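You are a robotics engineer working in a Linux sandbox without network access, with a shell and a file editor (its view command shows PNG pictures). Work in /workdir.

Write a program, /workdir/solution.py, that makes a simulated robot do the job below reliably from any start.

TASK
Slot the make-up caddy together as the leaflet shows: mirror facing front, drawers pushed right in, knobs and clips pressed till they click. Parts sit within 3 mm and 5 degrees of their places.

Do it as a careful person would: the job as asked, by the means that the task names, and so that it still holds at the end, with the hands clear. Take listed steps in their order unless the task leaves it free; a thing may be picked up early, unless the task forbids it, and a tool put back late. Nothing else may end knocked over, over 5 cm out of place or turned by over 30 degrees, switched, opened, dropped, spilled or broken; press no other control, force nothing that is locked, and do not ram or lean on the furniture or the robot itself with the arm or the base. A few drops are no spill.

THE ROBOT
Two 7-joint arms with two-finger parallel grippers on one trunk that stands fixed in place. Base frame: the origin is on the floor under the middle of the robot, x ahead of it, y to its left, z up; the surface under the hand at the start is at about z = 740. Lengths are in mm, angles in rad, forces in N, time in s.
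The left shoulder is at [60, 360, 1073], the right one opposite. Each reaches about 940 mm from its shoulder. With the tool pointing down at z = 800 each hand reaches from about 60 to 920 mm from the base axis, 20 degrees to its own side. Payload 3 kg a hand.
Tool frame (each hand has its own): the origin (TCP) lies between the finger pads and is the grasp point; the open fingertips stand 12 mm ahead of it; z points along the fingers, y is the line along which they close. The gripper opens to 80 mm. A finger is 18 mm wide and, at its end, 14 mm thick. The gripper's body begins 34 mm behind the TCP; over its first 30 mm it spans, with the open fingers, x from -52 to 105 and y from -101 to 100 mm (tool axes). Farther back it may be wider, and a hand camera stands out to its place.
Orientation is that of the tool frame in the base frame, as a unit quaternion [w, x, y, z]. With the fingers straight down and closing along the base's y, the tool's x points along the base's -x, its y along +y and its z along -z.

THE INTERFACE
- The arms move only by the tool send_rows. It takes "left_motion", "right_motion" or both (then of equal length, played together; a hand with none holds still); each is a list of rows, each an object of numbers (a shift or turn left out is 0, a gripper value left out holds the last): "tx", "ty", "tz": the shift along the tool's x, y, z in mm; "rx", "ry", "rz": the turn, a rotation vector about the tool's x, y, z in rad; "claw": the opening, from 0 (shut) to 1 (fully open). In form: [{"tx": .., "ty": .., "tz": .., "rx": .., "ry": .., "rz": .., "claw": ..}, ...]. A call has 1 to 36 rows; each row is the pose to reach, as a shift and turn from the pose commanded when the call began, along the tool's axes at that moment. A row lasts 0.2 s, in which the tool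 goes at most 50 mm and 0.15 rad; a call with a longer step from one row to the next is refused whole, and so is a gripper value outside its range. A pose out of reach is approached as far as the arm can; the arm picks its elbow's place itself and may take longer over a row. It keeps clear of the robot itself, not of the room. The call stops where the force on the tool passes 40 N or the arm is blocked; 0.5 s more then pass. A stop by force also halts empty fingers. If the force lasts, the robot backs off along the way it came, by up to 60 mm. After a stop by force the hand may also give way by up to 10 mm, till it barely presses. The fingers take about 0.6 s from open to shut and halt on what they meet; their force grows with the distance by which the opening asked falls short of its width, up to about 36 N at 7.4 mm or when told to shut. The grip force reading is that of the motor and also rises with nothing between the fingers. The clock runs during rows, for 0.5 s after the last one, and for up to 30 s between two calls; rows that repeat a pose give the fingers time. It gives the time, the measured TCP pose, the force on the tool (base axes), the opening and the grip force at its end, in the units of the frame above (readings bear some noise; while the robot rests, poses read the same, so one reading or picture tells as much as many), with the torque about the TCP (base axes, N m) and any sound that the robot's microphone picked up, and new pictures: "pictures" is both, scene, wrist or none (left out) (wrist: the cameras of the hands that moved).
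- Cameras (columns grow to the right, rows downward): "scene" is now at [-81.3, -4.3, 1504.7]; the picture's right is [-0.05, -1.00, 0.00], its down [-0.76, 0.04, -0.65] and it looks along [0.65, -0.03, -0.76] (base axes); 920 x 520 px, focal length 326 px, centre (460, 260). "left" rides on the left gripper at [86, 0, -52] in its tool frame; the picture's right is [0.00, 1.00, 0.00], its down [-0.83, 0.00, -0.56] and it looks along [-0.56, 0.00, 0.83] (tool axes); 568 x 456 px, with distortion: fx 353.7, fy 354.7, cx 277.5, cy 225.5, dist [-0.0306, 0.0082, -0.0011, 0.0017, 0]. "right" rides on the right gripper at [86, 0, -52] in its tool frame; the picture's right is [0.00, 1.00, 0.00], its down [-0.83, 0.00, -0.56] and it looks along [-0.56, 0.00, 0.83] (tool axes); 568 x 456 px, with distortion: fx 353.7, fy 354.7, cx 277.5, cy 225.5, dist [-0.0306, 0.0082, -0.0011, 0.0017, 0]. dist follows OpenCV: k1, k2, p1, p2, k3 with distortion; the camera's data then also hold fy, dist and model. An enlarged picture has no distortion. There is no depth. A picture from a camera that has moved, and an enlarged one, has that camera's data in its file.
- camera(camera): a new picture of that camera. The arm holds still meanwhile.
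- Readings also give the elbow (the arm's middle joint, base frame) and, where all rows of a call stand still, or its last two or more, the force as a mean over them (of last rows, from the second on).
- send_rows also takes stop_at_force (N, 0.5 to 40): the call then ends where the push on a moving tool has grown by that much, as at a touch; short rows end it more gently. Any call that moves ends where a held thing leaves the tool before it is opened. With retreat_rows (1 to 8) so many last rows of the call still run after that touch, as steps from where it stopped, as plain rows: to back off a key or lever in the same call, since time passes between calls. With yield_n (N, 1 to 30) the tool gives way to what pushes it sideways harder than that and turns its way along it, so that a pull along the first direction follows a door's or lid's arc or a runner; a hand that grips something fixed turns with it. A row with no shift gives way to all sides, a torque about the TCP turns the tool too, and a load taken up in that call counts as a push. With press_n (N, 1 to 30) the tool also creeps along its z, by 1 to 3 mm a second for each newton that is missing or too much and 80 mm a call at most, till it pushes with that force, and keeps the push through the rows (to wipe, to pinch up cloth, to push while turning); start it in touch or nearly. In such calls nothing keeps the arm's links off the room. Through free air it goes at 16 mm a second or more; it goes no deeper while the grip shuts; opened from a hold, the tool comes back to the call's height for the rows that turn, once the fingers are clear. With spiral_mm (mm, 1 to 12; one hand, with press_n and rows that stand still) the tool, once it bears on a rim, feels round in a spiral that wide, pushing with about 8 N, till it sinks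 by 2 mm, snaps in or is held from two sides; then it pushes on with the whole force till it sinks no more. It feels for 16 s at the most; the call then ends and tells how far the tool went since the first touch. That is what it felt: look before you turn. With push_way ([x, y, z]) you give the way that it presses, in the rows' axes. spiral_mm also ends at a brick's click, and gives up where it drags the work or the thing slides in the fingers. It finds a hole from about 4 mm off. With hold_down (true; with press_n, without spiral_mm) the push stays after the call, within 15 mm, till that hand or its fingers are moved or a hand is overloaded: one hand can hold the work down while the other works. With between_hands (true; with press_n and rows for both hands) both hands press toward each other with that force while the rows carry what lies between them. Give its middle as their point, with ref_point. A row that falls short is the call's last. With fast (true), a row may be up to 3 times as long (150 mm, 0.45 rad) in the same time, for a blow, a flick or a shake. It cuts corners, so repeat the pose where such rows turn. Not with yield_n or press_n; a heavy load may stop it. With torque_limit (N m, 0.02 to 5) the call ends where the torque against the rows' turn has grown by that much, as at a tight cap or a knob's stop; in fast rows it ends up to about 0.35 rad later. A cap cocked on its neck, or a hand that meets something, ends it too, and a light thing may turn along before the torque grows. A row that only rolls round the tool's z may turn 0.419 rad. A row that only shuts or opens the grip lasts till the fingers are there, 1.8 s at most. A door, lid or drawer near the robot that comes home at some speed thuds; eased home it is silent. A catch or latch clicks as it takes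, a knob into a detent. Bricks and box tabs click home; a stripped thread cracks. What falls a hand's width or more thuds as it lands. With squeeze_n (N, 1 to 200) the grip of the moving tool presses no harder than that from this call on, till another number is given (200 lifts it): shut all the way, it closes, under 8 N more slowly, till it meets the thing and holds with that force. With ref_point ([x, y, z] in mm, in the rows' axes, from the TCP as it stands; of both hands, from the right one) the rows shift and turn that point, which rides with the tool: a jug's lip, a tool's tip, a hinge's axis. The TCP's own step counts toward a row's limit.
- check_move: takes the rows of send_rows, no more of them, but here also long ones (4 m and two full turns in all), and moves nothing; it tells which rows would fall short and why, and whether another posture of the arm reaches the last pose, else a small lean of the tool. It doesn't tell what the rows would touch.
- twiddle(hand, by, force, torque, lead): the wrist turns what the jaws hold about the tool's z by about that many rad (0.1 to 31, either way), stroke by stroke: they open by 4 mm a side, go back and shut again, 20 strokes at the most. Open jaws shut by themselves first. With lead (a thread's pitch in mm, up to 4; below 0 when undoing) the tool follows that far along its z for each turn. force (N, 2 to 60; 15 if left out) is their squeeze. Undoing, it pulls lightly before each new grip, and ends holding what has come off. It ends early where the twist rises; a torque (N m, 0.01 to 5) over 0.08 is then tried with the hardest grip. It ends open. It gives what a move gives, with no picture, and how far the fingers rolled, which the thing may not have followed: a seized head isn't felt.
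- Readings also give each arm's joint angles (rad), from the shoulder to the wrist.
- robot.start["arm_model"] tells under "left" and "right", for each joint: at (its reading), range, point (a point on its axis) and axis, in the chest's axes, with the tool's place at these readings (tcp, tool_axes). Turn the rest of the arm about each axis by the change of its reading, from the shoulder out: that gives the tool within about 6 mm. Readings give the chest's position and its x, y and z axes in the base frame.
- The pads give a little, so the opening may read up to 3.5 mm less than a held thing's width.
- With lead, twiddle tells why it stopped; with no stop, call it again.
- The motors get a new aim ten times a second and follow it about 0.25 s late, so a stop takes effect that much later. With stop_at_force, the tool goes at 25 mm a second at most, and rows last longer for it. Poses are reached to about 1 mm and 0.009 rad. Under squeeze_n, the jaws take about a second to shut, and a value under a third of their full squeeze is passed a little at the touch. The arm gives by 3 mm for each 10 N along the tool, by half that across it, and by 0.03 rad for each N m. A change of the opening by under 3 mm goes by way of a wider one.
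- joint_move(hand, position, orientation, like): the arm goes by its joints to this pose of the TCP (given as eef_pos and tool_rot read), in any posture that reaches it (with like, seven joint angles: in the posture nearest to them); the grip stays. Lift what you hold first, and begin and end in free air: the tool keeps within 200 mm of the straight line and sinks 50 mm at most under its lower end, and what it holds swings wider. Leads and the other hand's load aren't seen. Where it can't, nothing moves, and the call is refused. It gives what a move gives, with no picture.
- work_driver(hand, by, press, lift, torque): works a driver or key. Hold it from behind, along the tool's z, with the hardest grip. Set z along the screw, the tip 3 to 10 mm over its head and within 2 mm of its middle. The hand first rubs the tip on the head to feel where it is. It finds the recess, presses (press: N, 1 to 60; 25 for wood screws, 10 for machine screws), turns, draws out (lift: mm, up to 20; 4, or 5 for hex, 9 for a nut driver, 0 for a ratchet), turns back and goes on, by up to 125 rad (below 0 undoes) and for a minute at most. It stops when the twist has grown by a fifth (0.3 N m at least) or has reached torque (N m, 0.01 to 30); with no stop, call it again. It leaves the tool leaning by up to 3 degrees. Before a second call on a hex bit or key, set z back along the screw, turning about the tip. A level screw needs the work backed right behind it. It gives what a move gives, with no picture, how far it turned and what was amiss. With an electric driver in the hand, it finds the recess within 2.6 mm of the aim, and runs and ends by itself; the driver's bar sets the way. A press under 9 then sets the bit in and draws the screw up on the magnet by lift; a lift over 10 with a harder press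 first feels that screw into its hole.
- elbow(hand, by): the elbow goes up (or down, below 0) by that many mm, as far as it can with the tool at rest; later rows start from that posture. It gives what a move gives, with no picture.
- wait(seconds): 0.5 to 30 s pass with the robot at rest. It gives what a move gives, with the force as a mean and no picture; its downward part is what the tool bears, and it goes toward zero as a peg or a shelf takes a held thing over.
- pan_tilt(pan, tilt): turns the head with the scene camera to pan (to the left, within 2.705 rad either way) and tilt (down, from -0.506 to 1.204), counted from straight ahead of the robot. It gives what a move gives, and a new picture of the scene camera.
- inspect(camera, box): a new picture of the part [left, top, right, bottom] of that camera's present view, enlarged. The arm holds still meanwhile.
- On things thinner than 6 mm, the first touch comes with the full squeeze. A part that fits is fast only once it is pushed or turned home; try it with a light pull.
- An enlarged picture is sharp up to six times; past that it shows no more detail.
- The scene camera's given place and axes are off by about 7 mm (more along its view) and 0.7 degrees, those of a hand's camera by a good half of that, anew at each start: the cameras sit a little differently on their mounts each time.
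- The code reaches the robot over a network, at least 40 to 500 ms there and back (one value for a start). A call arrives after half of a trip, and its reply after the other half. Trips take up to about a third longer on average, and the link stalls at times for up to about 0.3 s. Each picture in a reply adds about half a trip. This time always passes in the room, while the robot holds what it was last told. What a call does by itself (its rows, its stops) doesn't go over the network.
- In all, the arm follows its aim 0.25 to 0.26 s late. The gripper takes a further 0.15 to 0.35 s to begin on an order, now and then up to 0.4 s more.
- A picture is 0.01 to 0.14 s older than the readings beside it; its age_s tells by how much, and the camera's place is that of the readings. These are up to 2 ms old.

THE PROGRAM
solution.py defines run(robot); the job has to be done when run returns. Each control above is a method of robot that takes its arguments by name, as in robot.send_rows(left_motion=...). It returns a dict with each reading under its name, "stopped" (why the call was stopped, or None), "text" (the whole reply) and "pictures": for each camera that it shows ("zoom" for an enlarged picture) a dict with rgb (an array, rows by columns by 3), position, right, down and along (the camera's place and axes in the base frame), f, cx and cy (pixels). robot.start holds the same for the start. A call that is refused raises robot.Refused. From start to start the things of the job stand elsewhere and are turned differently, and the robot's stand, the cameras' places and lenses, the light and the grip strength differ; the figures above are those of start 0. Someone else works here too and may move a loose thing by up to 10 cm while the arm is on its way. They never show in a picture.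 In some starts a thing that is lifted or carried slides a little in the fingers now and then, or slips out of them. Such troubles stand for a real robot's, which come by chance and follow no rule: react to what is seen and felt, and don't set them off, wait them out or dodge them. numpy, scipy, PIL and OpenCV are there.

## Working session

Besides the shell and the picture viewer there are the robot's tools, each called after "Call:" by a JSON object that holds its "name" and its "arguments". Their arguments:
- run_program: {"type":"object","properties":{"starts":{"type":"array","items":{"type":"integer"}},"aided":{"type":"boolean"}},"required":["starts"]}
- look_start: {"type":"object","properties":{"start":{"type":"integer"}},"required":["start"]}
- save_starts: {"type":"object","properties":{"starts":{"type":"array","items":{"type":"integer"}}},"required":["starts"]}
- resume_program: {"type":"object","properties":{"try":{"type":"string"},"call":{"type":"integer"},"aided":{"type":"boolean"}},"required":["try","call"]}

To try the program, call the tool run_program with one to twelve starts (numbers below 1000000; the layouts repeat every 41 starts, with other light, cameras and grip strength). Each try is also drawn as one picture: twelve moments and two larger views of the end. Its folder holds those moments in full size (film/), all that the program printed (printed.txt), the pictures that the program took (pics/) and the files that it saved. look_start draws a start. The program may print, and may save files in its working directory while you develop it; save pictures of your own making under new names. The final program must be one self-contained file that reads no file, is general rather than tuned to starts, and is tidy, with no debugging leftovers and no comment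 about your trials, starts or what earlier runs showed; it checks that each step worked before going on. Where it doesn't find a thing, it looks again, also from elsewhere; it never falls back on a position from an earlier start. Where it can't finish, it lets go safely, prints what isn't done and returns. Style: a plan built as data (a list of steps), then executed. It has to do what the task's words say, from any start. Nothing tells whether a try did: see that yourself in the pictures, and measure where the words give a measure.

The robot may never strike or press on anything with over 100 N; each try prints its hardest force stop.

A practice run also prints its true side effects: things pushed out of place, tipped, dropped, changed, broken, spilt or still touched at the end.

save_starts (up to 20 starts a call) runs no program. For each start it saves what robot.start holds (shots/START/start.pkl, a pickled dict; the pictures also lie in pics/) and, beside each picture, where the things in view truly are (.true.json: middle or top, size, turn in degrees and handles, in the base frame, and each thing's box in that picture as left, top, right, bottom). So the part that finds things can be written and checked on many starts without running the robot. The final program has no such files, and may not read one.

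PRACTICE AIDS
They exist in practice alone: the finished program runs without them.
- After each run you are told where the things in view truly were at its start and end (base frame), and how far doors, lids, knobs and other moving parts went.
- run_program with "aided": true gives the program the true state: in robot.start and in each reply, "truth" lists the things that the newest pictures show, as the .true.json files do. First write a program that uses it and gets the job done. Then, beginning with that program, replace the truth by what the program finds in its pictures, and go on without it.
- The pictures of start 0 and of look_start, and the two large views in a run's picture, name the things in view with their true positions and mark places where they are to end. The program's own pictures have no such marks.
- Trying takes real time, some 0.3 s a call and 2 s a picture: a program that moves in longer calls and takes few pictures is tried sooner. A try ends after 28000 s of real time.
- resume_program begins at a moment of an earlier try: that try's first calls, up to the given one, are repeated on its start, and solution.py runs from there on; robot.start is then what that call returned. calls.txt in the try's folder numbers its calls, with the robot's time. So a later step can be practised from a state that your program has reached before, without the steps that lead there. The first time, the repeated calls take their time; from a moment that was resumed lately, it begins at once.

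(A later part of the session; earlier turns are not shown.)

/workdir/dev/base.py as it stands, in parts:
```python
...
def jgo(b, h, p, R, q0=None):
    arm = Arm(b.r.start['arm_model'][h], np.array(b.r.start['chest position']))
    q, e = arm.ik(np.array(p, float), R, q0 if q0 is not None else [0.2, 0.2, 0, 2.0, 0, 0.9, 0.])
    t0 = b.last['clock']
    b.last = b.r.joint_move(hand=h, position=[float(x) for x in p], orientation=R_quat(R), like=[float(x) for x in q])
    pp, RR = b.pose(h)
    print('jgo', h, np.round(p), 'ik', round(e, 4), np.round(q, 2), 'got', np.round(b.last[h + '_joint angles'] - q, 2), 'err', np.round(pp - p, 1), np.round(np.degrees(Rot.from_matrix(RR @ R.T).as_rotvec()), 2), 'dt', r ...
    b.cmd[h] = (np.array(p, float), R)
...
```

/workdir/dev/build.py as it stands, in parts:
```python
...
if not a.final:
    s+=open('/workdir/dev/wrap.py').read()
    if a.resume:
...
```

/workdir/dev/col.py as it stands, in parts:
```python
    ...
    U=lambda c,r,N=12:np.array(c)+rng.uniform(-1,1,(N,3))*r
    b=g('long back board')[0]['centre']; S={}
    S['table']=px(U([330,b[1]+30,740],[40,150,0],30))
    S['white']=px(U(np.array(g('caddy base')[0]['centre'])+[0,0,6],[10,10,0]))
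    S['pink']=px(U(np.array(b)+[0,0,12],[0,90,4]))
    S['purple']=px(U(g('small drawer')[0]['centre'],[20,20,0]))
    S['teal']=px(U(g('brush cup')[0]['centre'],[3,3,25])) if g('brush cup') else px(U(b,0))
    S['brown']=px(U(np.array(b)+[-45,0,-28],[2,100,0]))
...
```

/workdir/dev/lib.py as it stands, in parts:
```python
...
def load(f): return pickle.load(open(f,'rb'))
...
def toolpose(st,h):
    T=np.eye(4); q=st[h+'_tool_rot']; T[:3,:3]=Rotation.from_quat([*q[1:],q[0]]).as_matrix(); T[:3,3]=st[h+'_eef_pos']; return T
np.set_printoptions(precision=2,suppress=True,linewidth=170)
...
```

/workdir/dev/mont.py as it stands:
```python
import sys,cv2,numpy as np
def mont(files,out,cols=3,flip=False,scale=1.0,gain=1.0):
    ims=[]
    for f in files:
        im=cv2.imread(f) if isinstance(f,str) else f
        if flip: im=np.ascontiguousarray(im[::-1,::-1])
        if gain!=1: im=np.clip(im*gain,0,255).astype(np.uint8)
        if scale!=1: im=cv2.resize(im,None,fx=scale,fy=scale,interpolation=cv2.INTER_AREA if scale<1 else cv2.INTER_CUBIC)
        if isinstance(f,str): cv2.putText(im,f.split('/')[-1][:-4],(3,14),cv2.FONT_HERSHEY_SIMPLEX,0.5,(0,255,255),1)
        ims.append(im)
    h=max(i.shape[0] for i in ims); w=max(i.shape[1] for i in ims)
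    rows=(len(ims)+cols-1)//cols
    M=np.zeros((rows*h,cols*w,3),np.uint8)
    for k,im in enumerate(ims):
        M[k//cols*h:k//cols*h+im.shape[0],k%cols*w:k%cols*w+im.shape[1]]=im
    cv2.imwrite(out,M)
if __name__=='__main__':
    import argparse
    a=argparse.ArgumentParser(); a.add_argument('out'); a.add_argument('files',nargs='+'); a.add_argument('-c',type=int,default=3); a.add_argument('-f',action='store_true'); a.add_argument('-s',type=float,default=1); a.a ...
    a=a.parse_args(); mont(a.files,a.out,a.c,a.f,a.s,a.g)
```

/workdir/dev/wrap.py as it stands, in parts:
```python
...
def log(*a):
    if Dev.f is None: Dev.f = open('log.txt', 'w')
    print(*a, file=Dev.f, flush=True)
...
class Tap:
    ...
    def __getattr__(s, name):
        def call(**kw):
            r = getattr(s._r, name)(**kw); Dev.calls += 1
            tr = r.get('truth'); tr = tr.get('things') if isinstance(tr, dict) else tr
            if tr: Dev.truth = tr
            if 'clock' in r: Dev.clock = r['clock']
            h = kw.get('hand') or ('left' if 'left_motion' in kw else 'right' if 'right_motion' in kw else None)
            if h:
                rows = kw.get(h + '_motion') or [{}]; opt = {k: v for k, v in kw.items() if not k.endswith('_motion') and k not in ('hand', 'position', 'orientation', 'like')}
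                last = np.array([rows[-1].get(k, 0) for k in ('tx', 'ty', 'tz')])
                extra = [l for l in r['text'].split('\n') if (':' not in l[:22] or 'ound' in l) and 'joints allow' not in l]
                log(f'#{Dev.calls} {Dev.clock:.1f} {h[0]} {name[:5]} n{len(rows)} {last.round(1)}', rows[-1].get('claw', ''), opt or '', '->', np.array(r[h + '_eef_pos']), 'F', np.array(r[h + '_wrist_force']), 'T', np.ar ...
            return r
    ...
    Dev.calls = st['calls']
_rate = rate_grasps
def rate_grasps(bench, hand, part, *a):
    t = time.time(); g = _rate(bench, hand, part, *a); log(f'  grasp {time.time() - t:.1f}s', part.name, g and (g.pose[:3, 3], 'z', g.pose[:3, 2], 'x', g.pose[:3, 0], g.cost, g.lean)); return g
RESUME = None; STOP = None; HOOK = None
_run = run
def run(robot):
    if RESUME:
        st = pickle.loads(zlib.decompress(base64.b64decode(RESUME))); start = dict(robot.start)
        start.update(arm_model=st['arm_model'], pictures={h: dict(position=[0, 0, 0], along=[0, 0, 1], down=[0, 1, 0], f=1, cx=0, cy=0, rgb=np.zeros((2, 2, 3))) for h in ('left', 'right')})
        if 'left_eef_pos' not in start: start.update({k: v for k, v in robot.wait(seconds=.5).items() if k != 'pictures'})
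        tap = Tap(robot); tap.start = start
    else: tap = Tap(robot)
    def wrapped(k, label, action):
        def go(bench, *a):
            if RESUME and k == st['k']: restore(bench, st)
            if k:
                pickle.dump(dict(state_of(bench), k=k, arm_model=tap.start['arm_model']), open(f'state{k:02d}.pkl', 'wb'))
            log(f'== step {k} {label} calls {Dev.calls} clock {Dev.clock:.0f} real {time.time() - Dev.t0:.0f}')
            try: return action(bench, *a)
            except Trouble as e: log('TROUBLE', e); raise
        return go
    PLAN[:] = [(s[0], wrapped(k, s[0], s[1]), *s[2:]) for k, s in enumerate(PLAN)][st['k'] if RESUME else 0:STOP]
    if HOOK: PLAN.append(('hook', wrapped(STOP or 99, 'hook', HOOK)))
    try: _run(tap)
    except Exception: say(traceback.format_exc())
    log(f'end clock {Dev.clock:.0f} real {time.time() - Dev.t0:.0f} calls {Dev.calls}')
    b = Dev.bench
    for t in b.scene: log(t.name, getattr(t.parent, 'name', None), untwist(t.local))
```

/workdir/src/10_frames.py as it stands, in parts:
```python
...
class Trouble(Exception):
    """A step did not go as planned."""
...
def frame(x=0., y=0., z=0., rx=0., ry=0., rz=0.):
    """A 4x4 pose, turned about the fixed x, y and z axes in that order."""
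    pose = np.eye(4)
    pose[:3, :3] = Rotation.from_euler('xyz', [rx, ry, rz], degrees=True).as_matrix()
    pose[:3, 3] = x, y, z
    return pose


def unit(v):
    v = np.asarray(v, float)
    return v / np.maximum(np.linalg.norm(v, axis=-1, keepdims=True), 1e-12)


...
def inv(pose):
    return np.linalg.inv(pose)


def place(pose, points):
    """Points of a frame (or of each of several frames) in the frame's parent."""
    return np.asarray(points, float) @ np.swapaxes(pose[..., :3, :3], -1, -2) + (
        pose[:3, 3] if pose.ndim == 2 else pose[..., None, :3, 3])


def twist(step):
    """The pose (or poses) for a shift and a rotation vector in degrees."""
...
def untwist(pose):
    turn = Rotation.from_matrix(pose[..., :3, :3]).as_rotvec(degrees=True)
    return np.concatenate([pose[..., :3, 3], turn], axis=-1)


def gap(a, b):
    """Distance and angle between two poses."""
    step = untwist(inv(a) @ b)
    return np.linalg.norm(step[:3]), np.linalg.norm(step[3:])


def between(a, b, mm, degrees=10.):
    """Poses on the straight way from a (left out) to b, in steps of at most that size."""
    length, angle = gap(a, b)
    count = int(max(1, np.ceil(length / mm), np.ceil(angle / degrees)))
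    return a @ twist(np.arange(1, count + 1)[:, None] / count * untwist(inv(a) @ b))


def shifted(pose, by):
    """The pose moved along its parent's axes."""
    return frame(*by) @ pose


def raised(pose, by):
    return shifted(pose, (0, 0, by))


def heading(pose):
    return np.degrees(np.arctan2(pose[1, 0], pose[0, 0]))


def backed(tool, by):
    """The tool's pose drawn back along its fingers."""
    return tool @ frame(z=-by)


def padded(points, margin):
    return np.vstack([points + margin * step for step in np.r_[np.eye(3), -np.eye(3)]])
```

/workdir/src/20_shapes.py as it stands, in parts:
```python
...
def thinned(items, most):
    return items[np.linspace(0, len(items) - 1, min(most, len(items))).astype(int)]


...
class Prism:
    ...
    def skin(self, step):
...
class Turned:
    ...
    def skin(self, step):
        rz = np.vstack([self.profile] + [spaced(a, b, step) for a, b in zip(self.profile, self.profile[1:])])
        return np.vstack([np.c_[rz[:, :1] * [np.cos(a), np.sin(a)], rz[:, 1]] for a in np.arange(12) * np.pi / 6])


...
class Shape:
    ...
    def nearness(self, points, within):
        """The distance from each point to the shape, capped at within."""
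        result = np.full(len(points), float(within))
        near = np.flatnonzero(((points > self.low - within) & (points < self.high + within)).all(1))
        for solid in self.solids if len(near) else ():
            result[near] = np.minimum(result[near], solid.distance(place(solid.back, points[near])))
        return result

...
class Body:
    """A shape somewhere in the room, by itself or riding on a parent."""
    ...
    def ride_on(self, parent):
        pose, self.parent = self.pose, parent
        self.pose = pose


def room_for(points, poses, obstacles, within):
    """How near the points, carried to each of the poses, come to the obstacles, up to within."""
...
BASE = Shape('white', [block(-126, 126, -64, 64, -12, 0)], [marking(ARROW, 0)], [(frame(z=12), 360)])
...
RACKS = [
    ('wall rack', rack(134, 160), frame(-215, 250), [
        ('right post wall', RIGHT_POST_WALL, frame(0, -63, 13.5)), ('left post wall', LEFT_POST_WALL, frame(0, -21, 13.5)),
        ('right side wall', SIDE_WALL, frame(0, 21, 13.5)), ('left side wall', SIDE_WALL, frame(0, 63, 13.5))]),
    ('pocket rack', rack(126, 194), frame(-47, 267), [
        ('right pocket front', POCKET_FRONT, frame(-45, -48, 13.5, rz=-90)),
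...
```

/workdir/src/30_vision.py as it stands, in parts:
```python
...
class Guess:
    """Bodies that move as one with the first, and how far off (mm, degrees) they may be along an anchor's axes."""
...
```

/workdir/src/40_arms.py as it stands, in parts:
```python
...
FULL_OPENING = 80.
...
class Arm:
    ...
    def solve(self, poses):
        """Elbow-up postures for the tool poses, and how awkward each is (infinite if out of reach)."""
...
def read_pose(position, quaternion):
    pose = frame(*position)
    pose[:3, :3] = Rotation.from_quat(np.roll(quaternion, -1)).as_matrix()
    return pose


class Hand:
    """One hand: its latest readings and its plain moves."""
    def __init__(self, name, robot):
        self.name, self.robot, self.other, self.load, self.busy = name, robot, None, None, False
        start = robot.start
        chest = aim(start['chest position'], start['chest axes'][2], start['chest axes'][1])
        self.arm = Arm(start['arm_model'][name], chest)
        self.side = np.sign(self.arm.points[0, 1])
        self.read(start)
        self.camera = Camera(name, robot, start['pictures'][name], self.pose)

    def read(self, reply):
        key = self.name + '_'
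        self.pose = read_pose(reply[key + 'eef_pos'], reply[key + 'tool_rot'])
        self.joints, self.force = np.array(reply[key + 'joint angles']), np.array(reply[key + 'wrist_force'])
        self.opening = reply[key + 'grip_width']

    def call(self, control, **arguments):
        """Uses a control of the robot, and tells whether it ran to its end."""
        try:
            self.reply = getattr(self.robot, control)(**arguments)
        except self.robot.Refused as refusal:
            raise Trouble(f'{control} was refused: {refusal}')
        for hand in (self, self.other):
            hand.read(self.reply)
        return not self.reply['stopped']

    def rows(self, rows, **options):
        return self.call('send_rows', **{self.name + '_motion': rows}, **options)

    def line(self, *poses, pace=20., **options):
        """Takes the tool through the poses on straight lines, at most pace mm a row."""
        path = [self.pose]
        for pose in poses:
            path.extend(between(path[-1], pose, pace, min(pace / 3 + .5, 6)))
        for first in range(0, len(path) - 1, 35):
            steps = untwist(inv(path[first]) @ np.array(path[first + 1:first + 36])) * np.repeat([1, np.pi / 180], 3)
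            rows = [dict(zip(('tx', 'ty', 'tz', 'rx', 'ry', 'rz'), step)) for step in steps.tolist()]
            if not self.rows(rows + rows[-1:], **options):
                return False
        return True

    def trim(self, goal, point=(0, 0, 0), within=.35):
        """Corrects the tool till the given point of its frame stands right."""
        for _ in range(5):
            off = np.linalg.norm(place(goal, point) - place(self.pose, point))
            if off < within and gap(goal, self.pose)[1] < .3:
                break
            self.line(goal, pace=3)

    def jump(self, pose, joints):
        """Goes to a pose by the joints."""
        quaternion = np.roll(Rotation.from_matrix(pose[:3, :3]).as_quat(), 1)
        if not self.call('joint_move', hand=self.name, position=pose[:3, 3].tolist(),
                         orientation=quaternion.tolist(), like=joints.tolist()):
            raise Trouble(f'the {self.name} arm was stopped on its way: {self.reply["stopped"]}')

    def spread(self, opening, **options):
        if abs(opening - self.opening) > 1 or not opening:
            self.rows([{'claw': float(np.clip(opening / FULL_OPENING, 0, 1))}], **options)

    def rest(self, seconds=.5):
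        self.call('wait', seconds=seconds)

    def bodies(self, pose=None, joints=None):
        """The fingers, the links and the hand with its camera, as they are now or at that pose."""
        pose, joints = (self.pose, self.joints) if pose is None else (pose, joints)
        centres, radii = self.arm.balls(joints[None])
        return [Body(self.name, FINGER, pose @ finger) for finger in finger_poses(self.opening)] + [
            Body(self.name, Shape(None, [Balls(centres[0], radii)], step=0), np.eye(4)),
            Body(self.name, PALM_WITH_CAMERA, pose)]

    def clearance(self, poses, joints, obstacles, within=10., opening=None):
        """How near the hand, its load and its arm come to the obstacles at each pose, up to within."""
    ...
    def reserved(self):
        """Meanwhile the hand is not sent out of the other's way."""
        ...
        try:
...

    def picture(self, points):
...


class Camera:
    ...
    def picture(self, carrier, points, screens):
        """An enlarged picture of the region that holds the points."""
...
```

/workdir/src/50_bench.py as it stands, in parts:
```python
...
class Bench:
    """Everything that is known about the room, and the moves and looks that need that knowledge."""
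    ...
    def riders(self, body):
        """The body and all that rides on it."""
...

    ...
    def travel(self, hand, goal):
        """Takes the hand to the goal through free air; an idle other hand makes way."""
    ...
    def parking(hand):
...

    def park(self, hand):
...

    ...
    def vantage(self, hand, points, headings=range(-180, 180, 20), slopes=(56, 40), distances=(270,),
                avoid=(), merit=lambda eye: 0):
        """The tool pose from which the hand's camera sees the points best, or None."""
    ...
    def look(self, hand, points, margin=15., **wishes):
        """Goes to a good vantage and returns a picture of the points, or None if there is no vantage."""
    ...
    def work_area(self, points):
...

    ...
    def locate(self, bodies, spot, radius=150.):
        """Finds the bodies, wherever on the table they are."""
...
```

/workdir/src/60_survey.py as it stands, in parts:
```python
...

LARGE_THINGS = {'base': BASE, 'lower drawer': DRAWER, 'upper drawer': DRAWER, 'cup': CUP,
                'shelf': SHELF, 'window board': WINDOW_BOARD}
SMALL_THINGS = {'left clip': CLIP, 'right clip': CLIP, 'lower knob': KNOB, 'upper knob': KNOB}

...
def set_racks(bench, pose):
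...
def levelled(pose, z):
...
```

```bash
cd /workdir; python - <<'E'
import re
p='src/40_arms.py'; s=open(p).read()
s=s.replace("""        self.read(start)
        self.camera""","""        self.read(start)
        self.aimed = self.pose      # the pose that it was last told to take
        self.camera""")
a=s.index("    def line(self"); b=s.index("    def spread(")
s=s[:a]+'''    def line(self, *poses, pace=20., **options):
        """Takes the tool through the poses on straight lines, at most pace mm a row."""
        path = [self.aimed]
        for pose in poses:
            path.extend(between(path[-1], pose, pace, min(pace / 3 + .5, 6)))
        for first in range(0, len(path) - 1, 35):
            steps = untwist(inv(path[first]) @ np.array(path[first + 1:first + 36])) * np.repeat([1, np.pi / 180], 3)
            rows = [dict(zip(('tx', 'ty', 'tz', 'rx', 'ry', 'rz'), step)) for step in steps.tolist()]
            if not self.rows(rows + rows[-1:], **options):
                return False
            self.aimed = path[first + len(rows)]
        if gap(self.aimed, self.pose)[0] > 2.5 + .4 * np.linalg.norm(self.force):
            self.aimed = self.pose
            return False
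        return True

    def trim(self, goal, within=.7):
        """Takes the tool to a goal near by, and tries again while it ends too far off."""
        for _ in range(4):
            self.line(goal, pace=4)
            if gap(goal, self.pose)[0] < within:
                break
            self.aimed = self.aimed @ twist(untwist(inv(self.aimed) @ self.pose) / 2)

    def ease(self):
        """Takes the push off whatever the hand bears on."""
        self.line(self.pose, pace=2)

    def jump(self, pose, joints):
        """Goes to a pose by the joints."""
        quaternion = np.roll(Rotation.from_matrix(pose[:3, :3]).as_quat(), 1)
        if not self.call('joint_move', hand=self.name, position=pose[:3, 3].tolist(),
                         orientation=quaternion.tolist(), like=joints.tolist()):
            raise Trouble(f'the {self.name} arm was stopped on its way: {self.reply["stopped"]}')
        self.aimed = pose

'''+s[b:]
s=s.replace("""            hand.read(self.reply)
        return""","""            hand.read(self.reply)
        if self.reply['stopped']:
            self.aimed = self.pose
        return""")
open(p,'w').write(s)
E
cat > src/70_skills.py <<'E'


# ---------------------------------------------------------------------- taking a part

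@dataclass
class Grasp:
    pose: np.ndarray        # of the tool, in the part's frame
    width: float
    opening: float          # of the fingers as they come and go
    cost: float
    turn: float             # about the part's z; the part is the same when turned by that
    lean: float             # how far a board tips in its rack as the fingers shut

    def seat(self, part):
        """The part's pose as this grasp takes it."""
        foot = part.shape.low[2] + 8
        return part.pose @ frame(z=foot, rx=self.lean) @ frame(z=-foot, rz=self.turn)


def grips(spots, tilts, width=5., yaw=0., back=0., spare=12., turns=(0,), leans=(0,)):
    """Grasps from above at the spots, closing along the part's y turned by yaw, tilted about that line and drawn
    back along the fingers. Earlier spots and tilts are preferred."""
    return [Grasp(backed(frame(*spot, ry=tilt, rz=yaw) @ frame(ry=180, rz=spin), back),
                  width, width + spare, .15 * (i + j) + .3 * abs(lean), turn, lean)
            for (i, spot), (j, tilt), spin, turn, lean
            in itertools.product(enumerate(spots), enumerate(tilts), (0, 180), turns, leans)]


def touches(spots, tilts, yaw=0.):
    """Like grips, but with the shut fingers' tips on the spots."""
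    return grips(spots, tilts, width=0, yaw=yaw, back=13, spare=0)


def best_grasp(bench, hand, part, grasps, later, along=()):
    """The merit of the grasp that leaves most room and suits the arm best, and that grasp.
    It has to suit the part's later poses too; along are the bodies that move along to there."""
    taking = np.array([[backed(g.seat(part) @ g.pose, d) for d in (45, 20, 0)] for g in grasps])
    using = np.array([[pose @ g.pose for pose in later] + [backed(later[-1] @ g.pose, 30)] for g in grasps])
    poses = np.concatenate([taking, using], 1)
    joints, awkward = (result.reshape(*poses.shape[:2], -1) for result in hand.arm.solve(poses))
    wraps = np.delete(abs(np.diff(joints[..., 6])), 2, axis=1).max(1) > 2
    bounds = -np.array([g.cost for g in grasps]) - .8 * awkward.max((1, 2)) - np.where(wraps, np.inf, 0)
    stages = (slice(0, 3), bench.obstacles(hand, [part])), (slice(3, None), bench.obstacles(hand, [part, *along]))
    best = -np.inf, None
    for k in np.argsort(-bounds):
        if bounds[k] <= best[0]:
            break
        room = 5
        for stage, obstacles in stages:
            if room > .7:
                room = min(room, *hand.clearance(poses[k, stage], joints[k, stage], obstacles, 5, grasps[k].opening))
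        if room > .7:
            best = max(best, (bounds[k] - (5 - room) ** 2 / 3, grasps[k]), key=lambda rated: rated[0])
    return best


def recheck(bench, part, views):
    """Fits a part that stands in a rack or on the table to new pictures, and tells whether it is still there."""
    if part.parent:
        fit([Guess(bench.riders(part.parent), (2, 2, .7, .1, .1, .3))], views, bench.scene)
        guess = Guess([part], (1, .6, .4, 1, .3, .4), part.pose)
    else:
        guess = Guess([part], (3, 3, 1, 2, 2, 3))
    return fit([guess], views, bench.scene) > .55


def grip(bench, hand, part, grasps, later, along=()):
    """Grips the part in a way that also suits its later poses."""
    for _ in range(4):
        grasp = best_grasp(bench, hand, part, grasps, later, along)[1]
        if not grasp:
            raise Trouble(f'there is no room to grip the {part.name}')
        before = part.middle
        bench.travel(hand, backed(grasp.seat(part) @ grasp.pose, 70))
        hand.spread(max(grasp.opening, 50))
        if not recheck(bench, part, [hand.picture(padded(part.points, 15))]):
            bench.locate([part], part.middle)
            continue
        if np.linalg.norm(part.middle - before) > 6:
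            continue
        goal = grasp.seat(part) @ grasp.pose
        hand.spread(grasp.opening)
        hand.line(backed(goal, 22))
        if hand.line(goal, pace=4, stop_at_force=8):
            hand.spread(0)
            if abs(hand.opening + .5 - grasp.width) < 2:
                part.parent, part.local = hand, inv(grasp.pose)
                hand.load, hand.grasp = part, grasp
                return
            hand.spread(grasp.opening)
        hand.line(backed(goal, 60), pace=8)
    raise Trouble(f'the {part.name} could not be gripped')


def take(bench, hand, part, grasps, later):
    """Grips the part and lifts it clear."""
    grip(bench, hand, part, grasps, later)
    up = part.pose[:3, 2] if hand.grasp.lean else np.array([0, 0, 1.])
    hand.line(shifted(hand.aimed, 28 * up), pace=4, stop_at_force=15)


def let_go(hand, onto):
    part, hand.load = hand.load, None
    part.ride_on(onto)
    hand.spread(hand.grasp.opening)
    hand.line(backed(hand.aimed, 25), pace=5)
    hand.line(backed(hand.aimed, 45))


# ---------------------------------------------------------------------- setting a part in

IN_HAND = np.array([2, .3, 2, .4, 2, .4])       # how a part may be off between the pads, along the tool's axes
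ON_TABLE = np.array([1.5, 1.5, .4, .05, .05, .6])
IN_PLACE = np.array([.5, .5, .4, .7, .7, .3])


@dataclass
class Job:
    """How one part gets to its place. Offsets are (x, y, z and turns) from home, in the caddy's frame."""
    part: str
    hand: str
    home: np.ndarray
    grasps: list
    approach: list          # offsets on the way to the last one, at which the part is lined up
    entry: tuple = ()       # offsets from there on to where it is let go, if that is not home
    mates: tuple = ()       # the parts it has to meet, if not just the base
    way: tuple = (0, 0, -1)
    force: float = 8.
    pushes: tuple = ()      # how the fingertips can push it home
    backstop: tuple = ()    # how the other hand backs the back board meanwhile
    clicks: bool = False

    def pose(self, offset):
        """The part's pose in the caddy's frame at that offset."""
        return frame(*(self.home[:3, 3] + offset[:3]), *offset[3:]) @ frame(*-self.home[:3, 3]) @ self.home

    @property
    def last(self):
        return self.entry[-1] if self.entry else (0, 0, 0)


def sight(bench, hand, job, views):
    """Fits the held part and the caddy to the views. Returns the frame that the part has to be brought to."""
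    part, base = hand.load, bench['base']
    mates = [bench[name] for name in job.mates]
    caddy = bench.riders(base)
    held, whole = Guess([part], IN_HAND, hand.pose), Guess(caddy, ON_TABLE)
    fit([held, whole], views, bench.scene)
    if held.support < .55 or whole.support < .55:
        held, whole = Guess([part], IN_HAND * [3, 1, 3, 1, 3, 1], hand.pose), Guess(caddy, ON_TABLE * [6, 6, 1, 1, 1, 6])
        fit([held, whole], views, bench.scene)
    if held.support < .45:
        raise Trouble(f'the {part.name} is not seen in the hand')
    if whole.support < .45:
        raise Trouble('the caddy is not where it was')
    if not mates:
        return base.pose
    refine([Guess([part], IN_HAND / 2, hand.pose), Guess([b for b in caddy if b not in mates], ON_TABLE / 2)]
           + [Guess([mate], IN_PLACE, base.pose @ frame(*mate.home[:3, 3])) for mate in mates], views, bench.scene)
    offsets = []
    for mate in mates:
        nearest = mate.shape.skin[part.shape.nearness(place(inv(part.pose) @ mate.pose, mate.shape.skin), 200).argmin()]
        offsets.append(place(mate.pose, nearest) - place(base.pose @ mate.home, nearest))
    return shifted(base.pose, np.mean(offsets, 0))


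def post_observer(bench, hand, points, poses):
    """Brings the other hand's camera to where it sees the points across this hand's line of sight."""
    joints = hand.arm.solve(np.array(poses))[0]
    avoid = [body for pose, posture in zip(poses, joints) for body in hand.bodies(pose, posture)]
    middle = points.mean(0)
    own = unit((poses[0] @ hand.camera.mount)[:3, 3] - middle)

    def across(eye):
        return .8 * np.linalg.norm(np.cross(unit(eye - middle), own)) + .3 * abs(unit(eye - middle) @ poses[0][:3, 1])

    pose = bench.vantage(hand.other, points, slopes=(22, 35, 48), distances=(290, 380), avoid=avoid, merit=across)
    if pose is None:
        raise Trouble('there is no place to watch from')
    if gap(pose, hand.other.pose)[0] > 5:
        bench.travel(hand.other, pose)
    hand.other.spread(FULL_OPENING)


def both_views(bench, hand, part):
    points = padded(np.vstack([part.points, bench['base'].points]), 8)
    return [hand.picture(points), hand.other.picture(points)]


def reach_for(bench, hand, part, touching, way, later):
    """Brings the shut fingers to 12 mm short of the part, and returns their pose in its frame."""
    touch = best_grasp(bench, hand, part, touching, [shifted(part.pose, -12 * way), later])[1]
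    if not touch:
        raise Trouble(f'there is no room to push on the {part.name}')
    start = shifted(part.pose @ touch.pose, -12 * way)
    bench.travel(hand, backed(start, 40))
    hand.spread(0)
    hand.line(start, pace=10)
    return touch.pose


def draw_back(hand, way):
    hand.line(shifted(hand.pose, -10 * way), pace=4)
    hand.line(backed(hand.aimed, 60))


def set_in(bench, hand, job):
    """Brings the held part to where it is let go."""
    part, target = hand.load, bench['base'].pose

    def tool(offset):
        return target @ job.pose(offset) @ inv(part.local)

    lined_up = job.approach[-1]
    bench.travel(hand, tool(job.approach[0]))
    for attempt in range(4):
        watched = np.vstack([place(target @ job.pose(offset), thinned(part.shape.skin, 200))
                             for offset in (lined_up, job.last)])
        post_observer(bench, hand, watched, [tool(lined_up), hand.pose, tool(job.last), backed(tool(job.last), 70)])
        if not attempt and len(job.approach) > 1:
            target = sight(bench, hand, job, both_views(bench, hand, part))
            hand.line(*map(tool, job.approach), pace=5, stop_at_force=6)
        target = sight(bench, hand, job, both_views(bench, hand, part))
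        way, back_board = target[:3, :3] @ job.way, bench['back board']
        if job.backstop:
            touch = reach_for(bench, hand.other, back_board, job.backstop, -way, back_board.pose)
            hand.other.line(back_board.pose @ touch, pace=2, stop_at_force=3)
        hand.trim(tool(lined_up))
        beyond = 0 if any(job.last) else job.force * (.5 if job.backstop else .3)
        hand.line(*map(tool, job.entry), shifted(tool(job.last), beyond * way), pace=2, stop_at_force=job.force)
        short = (tool(job.last) - hand.pose)[:3, 3] @ way
        if short > 1.5:
            hand.line(*map(tool, [e for e in job.entry if (hand.pose - tool(e))[:3, 3] @ way > 0][::-1]),
                      tool(lined_up), pace=4)
        else:
            hand.ease()
        if job.backstop:
            draw_back(hand.other, -way)
        if short <= 1.5:
            return
    raise Trouble(f'the {part.name} does not go in')


def push_home(bench, hand, job):
    """Pushes a part the rest of its way with the fingertips."""
    part, caddy = bench[job.part], bench['base'].pose
    way = caddy[:3, :3] @ job.way
    home = shifted(part.pose, way * ((caddy @ job.home - part.pose)[:3, 3] @ way))
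    touch = reach_for(bench, hand, part, job.pushes, way, home)
    hand.line(shifted(home @ touch, (1 + .3 * job.force) * way), pace=2, stop_at_force=job.force)
    part.pose = home
    draw_back(hand, way)
    hand.spread(FULL_OPENING)


def misplacement(bench, hand, part):
    """How far (mm, degrees) a part in the caddy is from its home, by new pictures."""
    rest = [body for body in bench.riders(bench['base']) if body is not part]
    views = both_views(bench, hand, part)
    fit([Guess(rest + [part], ON_TABLE)], views, bench.scene)
    guess = Guess([part], (1.5, 1.5, 2, 1.5, 1.5, 1.5))
    fit([guess, Guess(rest, ON_TABLE / 3)], views, bench.scene)
    middle = frame(*part.shape.middle)
    return gap(part.home @ middle, part.local @ middle) if guess.support > .5 else (np.inf, np.inf)


def choose_twin(bench, hand, job, later):
    """Of loose parts that are alike, the one that is best to take gets the job's name."""
    part = bench[job.part]
    twins = [body for body in bench.scene if body.shape is part.shape and not body.parent]
    if part in twins and len(twins) > 1:
        best = max(twins, key=lambda twin: best_grasp(bench, hand, twin, job.grasps, later)[0]
                   - .02 * np.linalg.norm(twin.middle - later[0][:3, 3]))
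        part.local, best.local = best.local, part.local


def mount(bench, job):
    """Fetches a part, sets it in and checks it."""
    hand, part, base = getattr(bench, job.hand), bench[job.part], bench['base']
    part.home = job.home
    later = [base.pose @ job.pose(offset) for offset in (*job.approach, *job.entry, job.last)]
    choose_twin(bench, hand, job, later)
    take(bench, hand, part, job.grasps, later)
    with hand.reserved():
        set_in(bench, hand, job)
        let_go(hand, base)
        hand.spread(FULL_OPENING)
        if job.backstop:
            post_observer(bench, hand, part.points, [hand.pose])
    for _ in range(3):
        distance, angle = misplacement(bench, hand, part)
        print(f'{part.name}: {distance:.1f} mm and {angle:.1f} degrees from its place')
        if distance < 2 and angle < 3:
            return
        if job.pushes and np.isfinite(distance):
            push_home(bench, hand, job)
    raise Trouble(f'the {part.name} does not sit right')


# ---------------------------------------------------------------------- turning the caddy

WORK_SPOT = np.array([450., -20.])      # where both hands get at the caddy well, its front to the right
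BASE_RIM = BASE.skin[BASE.skin[:, 2] == -4]


def choose_site(bench):
    """The free place nearest to the work spot, with room for the drawers in front of it."""
    base = bench['base']
    sites = twist([(x, y, base.pose[2, 3], 0, 0, 0) for x in range(380, 520, 10) for y in range(-200, 100, 10)])
    others = [body for body in bench.scene if body not in bench.riders(base)]
    lane = np.array([(x, y, 2) for x in range(-50, 51, 10) for y in range(-180, -64, 10)])
    cost = (np.linalg.norm(sites[:, :2, 3] - WORK_SPOT, axis=1) + 8 * (25 - room_for(BASE_RIM, sites, others, 25))
            + .5 * (20 - room_for(lane, sites, others, 20))
            + 2 * (70 - room_for(BASE_RIM, sites, [bench['cup']], 70)))
    return sites[cost.argmin()]


def sliding_way(bench, site):
    """Poses of the base on a short and free way over the table to the site."""
    base, dice = bench['base'], np.random.default_rng(0)
    others = [body for body in bench.scene if body not in bench.riders(base)]
    start, end = np.r_[base.pose[:2, 3], heading(base.pose)], np.r_[site[:2, 3], 0]
    ways = []
    for count in range(400):
        end[2] = count % 2 * np.sign(start[2]) * 360
        stops = [start + f * (end - start) + np.r_[dice.normal(size=2) * count / 6, 0]
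                 for f in np.sort(dice.choice([0, dice.random(), 1], 2))]
        corners = np.array([start, *stops, end])
        lengths = np.linalg.norm(np.diff(corners, axis=0) * [1, 1, 2.4], axis=1)
        steps = np.vstack([np.linspace(a, b, int(n / 12) + 2)[1:] for a, b, n in zip(corners, corners[1:], lengths)])
        poses = twist(np.c_[steps[:, :2], np.tile([site[2, 3], 0, 0], (len(steps), 1)), steps[:, 2]])
        room = room_for(BASE_RIM, np.array([base.pose, *poses]), others, 25)
        wanted = np.minimum(room[0] + 3 * np.arange(len(room)), min(room[-1], 20))
        if bench.work_area(poses[:, :3, 3] - [130, 0, 0]).all():
            ways.append((lengths.sum() + 150 * np.maximum(wanted - room, 0).max(), poses))
    if not ways:
        raise Trouble('there is no way to slide the base')
    return min(ways, key=lambda way: way[0])[1]


def turn_caddy(bench, handle, grasps):
    """Slides the base to its site by a wall that stands in it, with as many grips as the wrist needs."""
    base, handle, site = bench['base'], bench[handle], choose_site(bench)
    for _ in range(5):
        distance, angle = gap(base.pose, site)
        if distance < 8 and angle < 3:
            return
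        whole_way, caddy = sliding_way(bench, site), bench.riders(base)
        for share, hand in itertools.product((1, .6, .3), (bench.left, bench.right)):
            way = whole_way[:int(np.ceil(share * len(whole_way)))]
            later = [handle.pose, *thinned(way, 12) @ handle.local]
            if best_grasp(bench, hand, handle, grasps, later, caddy)[1]:
                break
        bench.park(hand.other)
        grip(bench, hand, handle, grasps, later, caddy)
        held = inv(base.pose) @ hand.aimed
        hand.line(*(way @ held), pace=5, stop_at_force=15)
        base.pose = levelled(hand.pose @ inv(held), base.pose[2, 3])
        let_go(hand, base)
        view = bench.look(hand, base.points, distances=(300,))
        if not view or fit([Guess(caddy, ON_TABLE * [3, 3, 1, 1, 1, 4])], [view], bench.scene) < .55:
            bench.locate([base], base.middle)
    raise Trouble('the base could not be turned to its site')
E
cat > src/90_plan.py <<'E'


# ---------------------------------------------------------------------- the plan

POST_GRASPS = grips([(20, 0, 150)], (0, 10, -10))
SIDE_GRASPS = grips([(32, 0, 73), (20, 0, 68)], (0, 10, 20, 30, 40))
POST_WALLS, SIDE_WALLS = ('right post wall', 'left post wall'), ('right side wall', 'left side wall')
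SIDES = {'right': 1, 'left': -1}


def wall(side, kind, x, grasps, top):
    return Job(f'{side} {kind}', 'left', frame(SIDES[side] * x, rz=90), grasps, [(0, 0, 110), (0, 0, 12)],
               pushes=touches([top], (0, 20, 40)))


def back_board():
    grasps = grips([(x, 0, 78) for x in (0, 85, -85)], (0, 15, -15, 30, -30), turns=(0, 180), leans=(0, 4, -4))
    return Job('back board', 'right', frame(y=47), grasps, [(0, 0, 180), (0, 0, 93)], mates=POST_WALLS + SIDE_WALLS,
               force=12, pushes=touches([(0, 0, 84)], (0,)))


def pocket_board(side, kind, y, height, depth, hover, drop):
    out = SIDES[side]
    return Job(f'{side} {kind}', 'left', frame(87.5 * out, y, rz=90 - 90 * out),
               grips([(12, 0, height + 12 - depth)], (0, 10, 20)), [(3 * out, 0, 130), (3 * out, 0, hover)],
               [(.3 * out, 0, hover), (0, 0, drop)], (f'{side} side wall',), pushes=touches([(16, 0, height)], (0, 10, 20)))


def shelf():
    return Job('shelf', 'right', frame(0, -3.5, 42.5), grips([(-20.5, -34.75, 9.5)], (0, -10, 10), 25.5, turns=(0, 180)),
               [(0, -4, 150, 0, 20), (0, -4, 20, 0, 20)], [(0, -4, 20), (0, -4, 2), (0, 0, 2), (0, 0, 0)], POST_WALLS, force=5)


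def window_board():
    return Job('window board', 'right', frame(0, -7, 88.5), grips([(0, -39.9, 9)], (0, 10, -10), 21.75),
               [(0, 0, 100, 0, 20), (0, 0, 31, 0, 20), (0, 0, 28), (0, 0, 11)], mates=POST_WALLS,
               pushes=touches([(0, -39.9, 5)], (0,)))


def drawer(which, floor):
    return Job(f'{which} drawer', 'right', frame(0, -5.5, floor),
               grips([(x, -38, 29) for x in (43.25, -43.25)], (-35, -45, -25), 3.5, yaw=90),
               [(0, -125, 30), (0, -114, 2)], [(0, -105, 1), (0, -104, -.3), (0, -30, -.3)], POST_WALLS, (0, 1, 0), 4,
               touches([(0, -50, 24)], (-50, -40, -60), yaw=90))


def knob(which, floor):
    level = floor + 18.5
    return Job(f'{which} knob', 'right', frame(0, -55.5, level, rx=90),
               grips([(0, 0, 11.75)], (45, 55, 35, 70, 85), 14, yaw=90, back=7, turns=range(0, 360, 15)),
               [(0, -40, 0), (0, -14, 0)], mates=(f'{which} drawer',), way=(0, 1, 0), force=20,
               backstop=touches([(0, 2.5, level)], (50, 40, 60), yaw=90), clicks=True)


def mirror():
    return Job('mirror', 'left', frame(0, 20, 111.5), grips([(0, 0, 65)], (0, 15, -15, 30, -30), 6, leans=(0, 4, -4)),
               [(0, 0, 70), (0, 0, 28)], mates=POST_WALLS, force=5, pushes=touches([(0, 0, 74)], (0,)))


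def clip(side):
    return Job(f'{side} clip', 'right', frame(48.5 * SIDES[side], 20, 150.5, rz=90),
               grips([(0, 0, 6)], (0, 15, -15, 30, -30), 24, yaw=90, back=7.5, turns=(0, 180)),
               [(0, 0, 50), (0, 0, 16)], mates=(f'{side} post wall',), force=20,
               pushes=touches([(0, 0, 12.7)], (0,)), clicks=True)


def cup():
    return Job('cup', 'left', frame(-81, 23.5), grips([(0, 0, 99)], (-15, -5, -25), 38, turns=(0, 180)),
               [(0, 0, 180), (-2, 0, 95)], force=5)


PLAN = [
    ('find the parts', survey),
    ('right post wall', mount, wall('right', 'post wall', 48.5, POST_GRASPS, (-10, 0, 88.5))),
    ('turn the base to the hands', turn_caddy, 'right post wall', POST_GRASPS),
    ('left post wall', mount, wall('left', 'post wall', 48.5, POST_GRASPS, (-10, 0, 88.5))),
    ('right side wall', mount, wall('right', 'side wall', 113.5, SIDE_GRASPS, (36, 0, 84))),
    ('left side wall', mount, wall('left', 'side wall', 113.5, SIDE_GRASPS, (36, 0, 84))),
    ('back board', mount, back_board()),
    ('right pocket front', mount, pocket_board('right', 'pocket front', -46, 44, 8, 54, 3.5)),
    ('left pocket front', mount, pocket_board('left', 'pocket front', -46, 44, 8, 54, 3.5)),
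    ('right divider', mount, pocket_board('right', 'divider', 0, 64, 14, 72, 0)),
    ('left divider', mount, pocket_board('left', 'divider', 0, 64, 14, 72, 0)),
    ('shelf', mount, shelf()),
    ('window board', mount, window_board()),
    ('lower drawer', mount, drawer('lower', 0)),
    ('upper drawer', mount, drawer('upper', 47.5)),
    ('lower knob', mount, knob('lower', 0)),
    ('upper knob', mount, knob('upper', 47.5)),
    ('mirror', mount, mirror()),
    ('right clip', mount, clip('right')),
    ('left clip', mount, clip('left')),
    ('cup', mount, cup()),
]


def run(robot):
    bench = Bench(robot)
    for index, (_, action, *arguments) in enumerate(PLAN):
        try:
            action(bench, *arguments)
        except Trouble as trouble:
            print(f'Stopped: {trouble}.')
            print('Not done: ' + '; '.join(step[0] for step in PLAN[index:]) + '.')
            return
    print('The caddy is assembled.')
E
python - <<'E'
p='/workdir/dev/wrap.py'; s=open(p).read()
a=s.index("_rate = rate_grasps"); b=s.index("RESUME = None")
s=s[:a]+'''_rate = best_grasp
def best_grasp(bench, hand, part, *a):
    t = time.time(); m, g = _rate(bench, hand, part, *a); log(f'  grasp {time.time() - t:.1f}s {m:.1f}', hand.name, part.name, g and f'{g.pose[:3, 3]} z {g.pose[:3, 2]} x {g.pose[:3, 0]} turn {g.turn} lean {g.lean}'); return m, g
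_mis = misplacement
def misplacement(bench, hand, part):
    r = _mis(bench, hand, part); log('  PLACED', part.name, untwist(frame(*-part.home[:3, 3]) @ part.local @ inv(part.home) @ frame(*part.home[:3, 3])), np.array(r)); return r
_sight = sight
def sight(bench, hand, job, views):
    r = _sight(bench, hand, job, views); log('  sight: mates off', untwist(inv(bench['base'].pose) @ r)[:3], 'in hand', untwist(hand.load.local @ hand.grasp.pose)); return r
'''+s[b:]
open(p,'w').write(s)
E
cat > dev/dry.py <<'E'
"""kinematic dry run with perfect perception: python dev/dry.py starts..."""
import sys,os
os.environ['OMP_NUM_THREADS']=os.environ['OPENBLAS_NUM_THREADS']='1'
exec(open('/workdir/dev/lib.py').read())
import traceback,builtins
V='-v' in sys.argv
class Fake:
    class Refused(Exception): pass
    def __init__(s,start):
        s.start=start; s.state={k:v for k,v in start.items() if k not in('pictures',)}; s.n=0; s.worst={}
    def put(s,h,pose,q):
        s.state[h+'_eef_pos']=pose[:3,3]; s.state[h+'_tool_rot']=np.roll(Rotation.from_matrix(pose[:3,:3]).as_quat(),1); s.state[h+'_joint angles']=q
    def reply(s): s.n+=1; return dict(s.state,stopped=None,text='click',sound='click')
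    def joint_move(s,hand,position,orientation,like):
        s.put(hand,read_pose(position,orientation),like); return s.reply()
    def wait(s,seconds): return s.reply()
    def send_rows(s,**k):
        for h in('left','right'):
            rows=k.get(h+'_motion')
            if not rows: continue
            H=getattr(B,h); P=H.pose@twist([[r.get(a,0)*f for a,f in zip(('tx','ty','tz','rx','ry','rz'),[1]*3+[180/np.pi]*3)] for r in rows])
            q,aw=H.arm.solve(P)
            if np.isinf(aw).any() or abs(np.diff(np.r_[H.joints[None],q],axis=0)).max()>1.2: note(f'{h} rows infeasible at {P[-1][:3,3]} jump {abs(np.diff(np.r_[H.joints[None],q],axis=0)).max(0)}')
            if 'tx' in rows[0]:
                c=H.clearance(P,q,H.other.bodies(),20).min()
                if c<10: note(f'{h} near other arm {c:.0f}')
                load,H.load=H.load,None
                for b in B.scene+B.surroundings:
                    if b is load or (s.label=='turn the base to the hands' and load): continue
                    c=H.clearance(P,q,[b],3).min()
                    if c<.5 and not(H.opening<1): note(f'{h} hand touches {b.name} {c:.1f}')
                H.load=load
            s.put(h,P[-1],q[-1])
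            if 'claw' in rows[-1]:
                w=rows[-1]['claw']*80
                if w==0 and GR[0] and GR[0].width and sys._getframe(4).f_code.co_name=='grip': w=GR[0].width-.5
                s.state[h+'_grip_width']=w
        return s.reply()
def note(m):
    if (R.label,m[:28]) not in NOTES: NOTES.add((R.label,m[:28])); builtins.print('   !',R.label,':',m)
GR=[None]; _bg=best_grasp
def best_grasp(bench,hand,part,*a):
    t=time.time(); m,g=_bg(bench,hand,part,*a); GR[0]=g
    if V or (g and m<-5 and sys._getframe(1).f_code.co_name=='grip'): builtins.print(f'     {hand.name} {part.name} {m:.1f} {time.time()-t:.1f}s',g and f'{g.pose[:3,3]} z {g.pose[:3,2]} x {g.pose[:3,0]} turn {g.turn} lean {g.lean}')
    return m,g
def fit(gs,views,scene):
    for g in gs: g.support=1.
    return 1.
refine=fit
Hand.picture=lambda s,p: 1
if not V: print=lambda *a: None
def fake_survey(bench,n):
    dice=np.random.default_rng(n)
    t=json.load(open(f'/workdir/shots/{n%30}/pics/000_scene.true.json')); t=t['things'] if isinstance(t,dict) else t
    get=lambda name:[x for x in t if x['name']==name]
    for h in(bench.left,bench.right): h.line(raised(h.pose,max(1070-h.pose[2,3],1))); bench.park(h)
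    for name,shape,_,parts in RACKS:
        bench.things[name]=Body(name,shape); bench.things.update({p:Body(p,f,pose,bench[name]) for p,f,pose in parts})
    set_racks(bench,frame(*get('long back board')[0]['centre'][:2],740))
    bench.things.update({name:Body(name,shape) for name,shape in {**LARGE_THINGS,**SMALL_THINGS}.items()})
    at=lambda x,z,d=0: frame(*x['centre'][:2],z,rz=x['yaw']+d)
    bench['base'].pose=at(get('caddy base')[0],752,0)
    if n>=30: bench['base'].pose=bench['base'].pose@frame(rz=180)
    for nm,x in zip(('lower drawer','upper drawer'),get('small drawer')): bench[nm].pose=at(x,740)
    bench['cup'].pose=at(get('brush cup')[0],740); bench['shelf'].pose=at(get('drawer shelf')[0],756); bench['window board'].pose=at(get('window board')[0],756)
    bench['upper knob'].pose=bench.racks@frame(-45.5,-25,22); bench['lower knob'].pose=bench.racks@frame(-45.5,25,22)
    todo=[('left clip',frame()),('right clip',frame())]+[[],[('lower knob',frame(z=6.5,ry=88))],[('lower knob',frame(z=16,rx=180))]][n%3]
    for nm,rest in todo:
        bench[nm].local=None
        while 1:
            p=bench.racks@frame(dice.uniform(-200,-75),dice.uniform(-160,150),rz=dice.uniform(0,360))@rest
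            if room_for(bench[nm].shape.skin,p[None],bench.scene,20)[0]>GAP: break
        bench[nm].pose=p
GAP=12
for n in [int(a) for a in sys.argv[1:] if a[0]!='-']:
    R=Fake(load(f'/workdir/shots/{n%30}/start.pkl')); R.label='survey'; NOTES=set(); B=Bench(R); t0=time.time(); fake_survey(B,n)
    builtins.print('== start',n)
    for label,action,*args in PLAN[1:]:
        R.label=label
        if V: builtins.print('  ',label,f'{time.time()-t0:.0f}s')
        try: action(B,*args)
        except Trouble as e:
            builtins.print('   TROUBLE',label,':',e)
            for h in(B.left,B.right): h.load=None; h.busy=False; R.put(h.name,B.parking(h),h.arm.solve(B.parking(h))[0][0]); h.read(R.state); h.aimed=h.pose
            if action is mount: B[args[0].part].parent=B['base']; B[args[0].part].local=args[0].home
    builtins.print('   site',untwist(B['base'].pose)[[0,1,5]],'calls',R.n,f'{time.time()-t0:.0f}s',flush=True)
E
python dev/dry.py 0 -v 2>&1 | cut -c1-200
```

```text
== start 0
   right post wall 0s
     left right post wall -0.6 0.1s [ 20.   0. 150.] z [ 0.17  0.   -0.98] x [-0.98  0.   -0.17] turn 0 lean 0
right post wall: 2.4 mm and 0.0 degrees from its place
     left right post wall -0.3 0.1s [-10.    0.  101.5] z [ 0.  0. -1.] x [-1.  0. -0.] turn 0 lean 0
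right post wall: 0.0 mm and 0.0 degrees from its place
   turn the base to the hands 2s
     left right post wall -0.5 0.0s [ 20.   0. 150.] z [-0.  0. -1.] x [ 1. -0. -0.] turn 0 lean 0
     left right post wall -0.5 0.0s [ 20.   0. 150.] z [-0.  0. -1.] x [ 1. -0. -0.] turn 0 lean 0
   left post wall 4s
     left left post wall -0.4 0.1s [ 20.   0. 150.] z [-0.  0. -1.] x [ 1. -0. -0.] turn 0 lean 0
left post wall: 2.4 mm and 0.0 degrees from its place
     left left post wall -inf 0.1s None
   TROUBLE left post wall : there is no room to push on the left post wall
   right side wall 6s
     left right side wall -0.9 0.4s [32.  0. 73.] z [-0.64  0.   -0.77] x [-0.77  0.    0.64] turn 0 lean 0
right side wall: 2.4 mm and 0.0 degrees from its place
     left right side wall -0.6 0.1s [44.36 -0.   93.96] z [-0.64  0.   -0.77] x [ 0.77 -0.   -0.64] turn 0 lean 0
right side wall: 0.0 mm and 0.0 degrees from its place
   left side wall 9s
     left left side wall -1.8 0.2s [32.  0. 73.] z [-0.64  0.   -0.77] x [-0.77  0.    0.64] turn 0 lean 0
left side wall: 2.4 mm and 0.0 degrees from its place
     left left side wall -1.5 0.1s [44.36 -0.   93.96] z [-0.64  0.   -0.77] x [ 0.77 -0.   -0.64] turn 0 lean 0
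left side wall: 0.0 mm and 0.0 degrees from its place
   back board 11s
     right back board -3.8 1.5s [85.  0. 78.] z [ 0.  0. -1.] x [-1.  0. -0.] turn 0 lean 4
back board: 3.6 mm and 0.0 degrees from its place
     right back board -inf 0.1s None
   TROUBLE back board : there is no room to push on the back board
   right pocket front 15s
     left right pocket front -5.6 0.3s [12.  0. 48.] z [ 0.  0. -1.] x [-1.  0. -0.] turn 0 lean 0
right pocket front: 3.5 mm and 0.0 degrees from its place
     left right pocket front -inf 0.1s None
   TROUBLE right pocket front : there is no room to push on the right pocket front
   left pocket front 17s
     left left pocket front -6.0 0.1s [12.  0. 48.] z [ 0.  0. -1.] x [-1.  0. -0.] turn 0 lean 0
left pocket front: 3.5 mm and 0.0 degrees from its place
     left left pocket front -inf 0.1s None
   TROUBLE left pocket front : there is no room to push on the left pocket front
   right divider 20s
     left right divider -inf 0.1s None
   TROUBLE right divider : there is no room to grip the right divider
   left divider 20s
     left left divider -inf 0.2s None
   TROUBLE left divider : there is no room to grip the left divider
   shelf 20s
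     right shelf -inf 0.5s None
   TROUBLE shelf : there is no room to grip the shelf
   window board 21s
     right window board -0.4 0.1s [  0.  -39.9   9. ] z [-0.  0. -1.] x [ 1. -0. -0.] turn 0 lean 0
window board: 2.4 mm and 0.0 degrees from its place
     right window board -0.4 0.1s [  0.  -39.9  18. ] z [-0.  0. -1.] x [ 1. -0. -0.] turn 0 lean 0
window board: 0.0 mm and 0.0 degrees from its place
   lower drawer 24s
     right lower drawer -3.8 0.3s [-43.25 -38.    29.  ] z [ 0.    0.71 -0.71] x [0.   0.71 0.71] turn 0 lean 0
     right upper drawer -2.9 0.3s [-43.25 -38.    29.  ] z [ 0.    0.57 -0.82] x [0.   0.82 0.57] turn 0 lean 0
     right lower drawer -3.8 0.2s [-43.25 -38.    29.  ] z [ 0.    0.71 -0.71] x [0.   0.71 0.71] turn 0 lean 0
   ! lower drawer : right hand touches lower drawer -1.8
lower drawer: 30.0 mm and 0.0 degrees from its place
     right lower drawer -0.8 0.1s [ -0.   -59.96  32.36] z [ 0.    0.77 -0.64] x [0.   0.64 0.77] turn 0 lean 0
lower drawer: 0.3 mm and 0.0 degrees from its place
   upper drawer 27s
     right upper drawer -2.7 0.3s [-43.25 -38.    29.  ] z [ 0.    0.42 -0.91] x [0.   0.91 0.42] turn 0 lean 0
   ! upper drawer : right hand touches upper drawer -1.5
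upper drawer: 30.0 mm and 0.0 degrees from its place
     right upper drawer -1.2 0.3s [ -0.   -61.26  30.5 ] z [ 0.    0.87 -0.5 ] x [-0.   -0.5  -0.87] turn 0 lean 0
upper drawer: 0.3 mm and 0.0 degrees from its place
   lower knob 31s
     right lower knob -1.3 2.0s [ 0.    4.02 17.48] z [-0.   -0.57 -0.82] x [ 0.    0.82 -0.57] turn 75 lean 0
     right upper knob -1.3 1.7s [ 0.    4.02 17.48] z [-0.   -0.57 -0.82] x [ 0.    0.82 -0.57] turn 75 lean 0
     right lower knob -1.3 1.7s [ 0.    4.02 17.48] z [-0.   -0.57 -0.82] x [ 0.    0.82 -0.57] turn 75 lean 0
     left back board -2.9 0.3s [ 0.   13.76 25.  ] z [-0.   -0.87 -0.5 ] x [-0.   -0.5   0.87] turn 0 lean 0
   ! lower knob : right hand touches lower drawer -2.0
lower knob: 10.0 mm and 0.0 degrees from its place
lower knob: 10.0 mm and 0.0 degrees from its place
lower knob: 10.0 mm and 0.0 degrees from its place
   TROUBLE lower knob : the lower knob does not sit right
   upper knob 40s
     right upper knob -1.1 0.9s [ 0.    4.95 16.7 ] z [-0.   -0.71 -0.71] x [-0.   -0.71  0.71] turn 75 lean 0
     left back board -2.9 0.3s [ 0.   13.76 72.5 ] z [-0.   -0.87 -0.5 ] x [-0.   -0.5   0.87] turn 0 lean 0
   ! upper knob : right hand touches upper drawer -2.2
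upper knob: 10.0 mm and 0.0 degrees from its place
upper knob: 10.0 mm and 0.0 degrees from its place
upper knob: 10.0 mm and 0.0 degrees from its place
   TROUBLE upper knob : the upper knob does not sit right
   mirror 44s
     left mirror -inf 0.3s None
   TROUBLE mirror : there is no room to grip the mirror
   right clip 45s
     right left clip -4.4 0.3s [-0.  -0.  13.5] z [ 0.  0. -1.] x [-0. -1. -0.] turn 0 lean 0
     right right clip -inf 0.3s None
     right right clip -4.4 0.3s [-0.  -0.  13.5] z [ 0.  0. -1.] x [-0. -1. -0.] turn 0 lean 0
right clip: 6.0 mm and 0.0 degrees from its place
     right right clip -inf 0.0s None
   TROUBLE right clip : there is no room to push on the right clip
   left clip 47s
     right left clip -inf 0.3s None
   TROUBLE left clip : there is no room to grip the left clip
   cup 47s
     left cup -inf 0.3s None
   TROUBLE cup : there is no room to grip the cup
   site [450. -20.   0.] calls 340 48s
```

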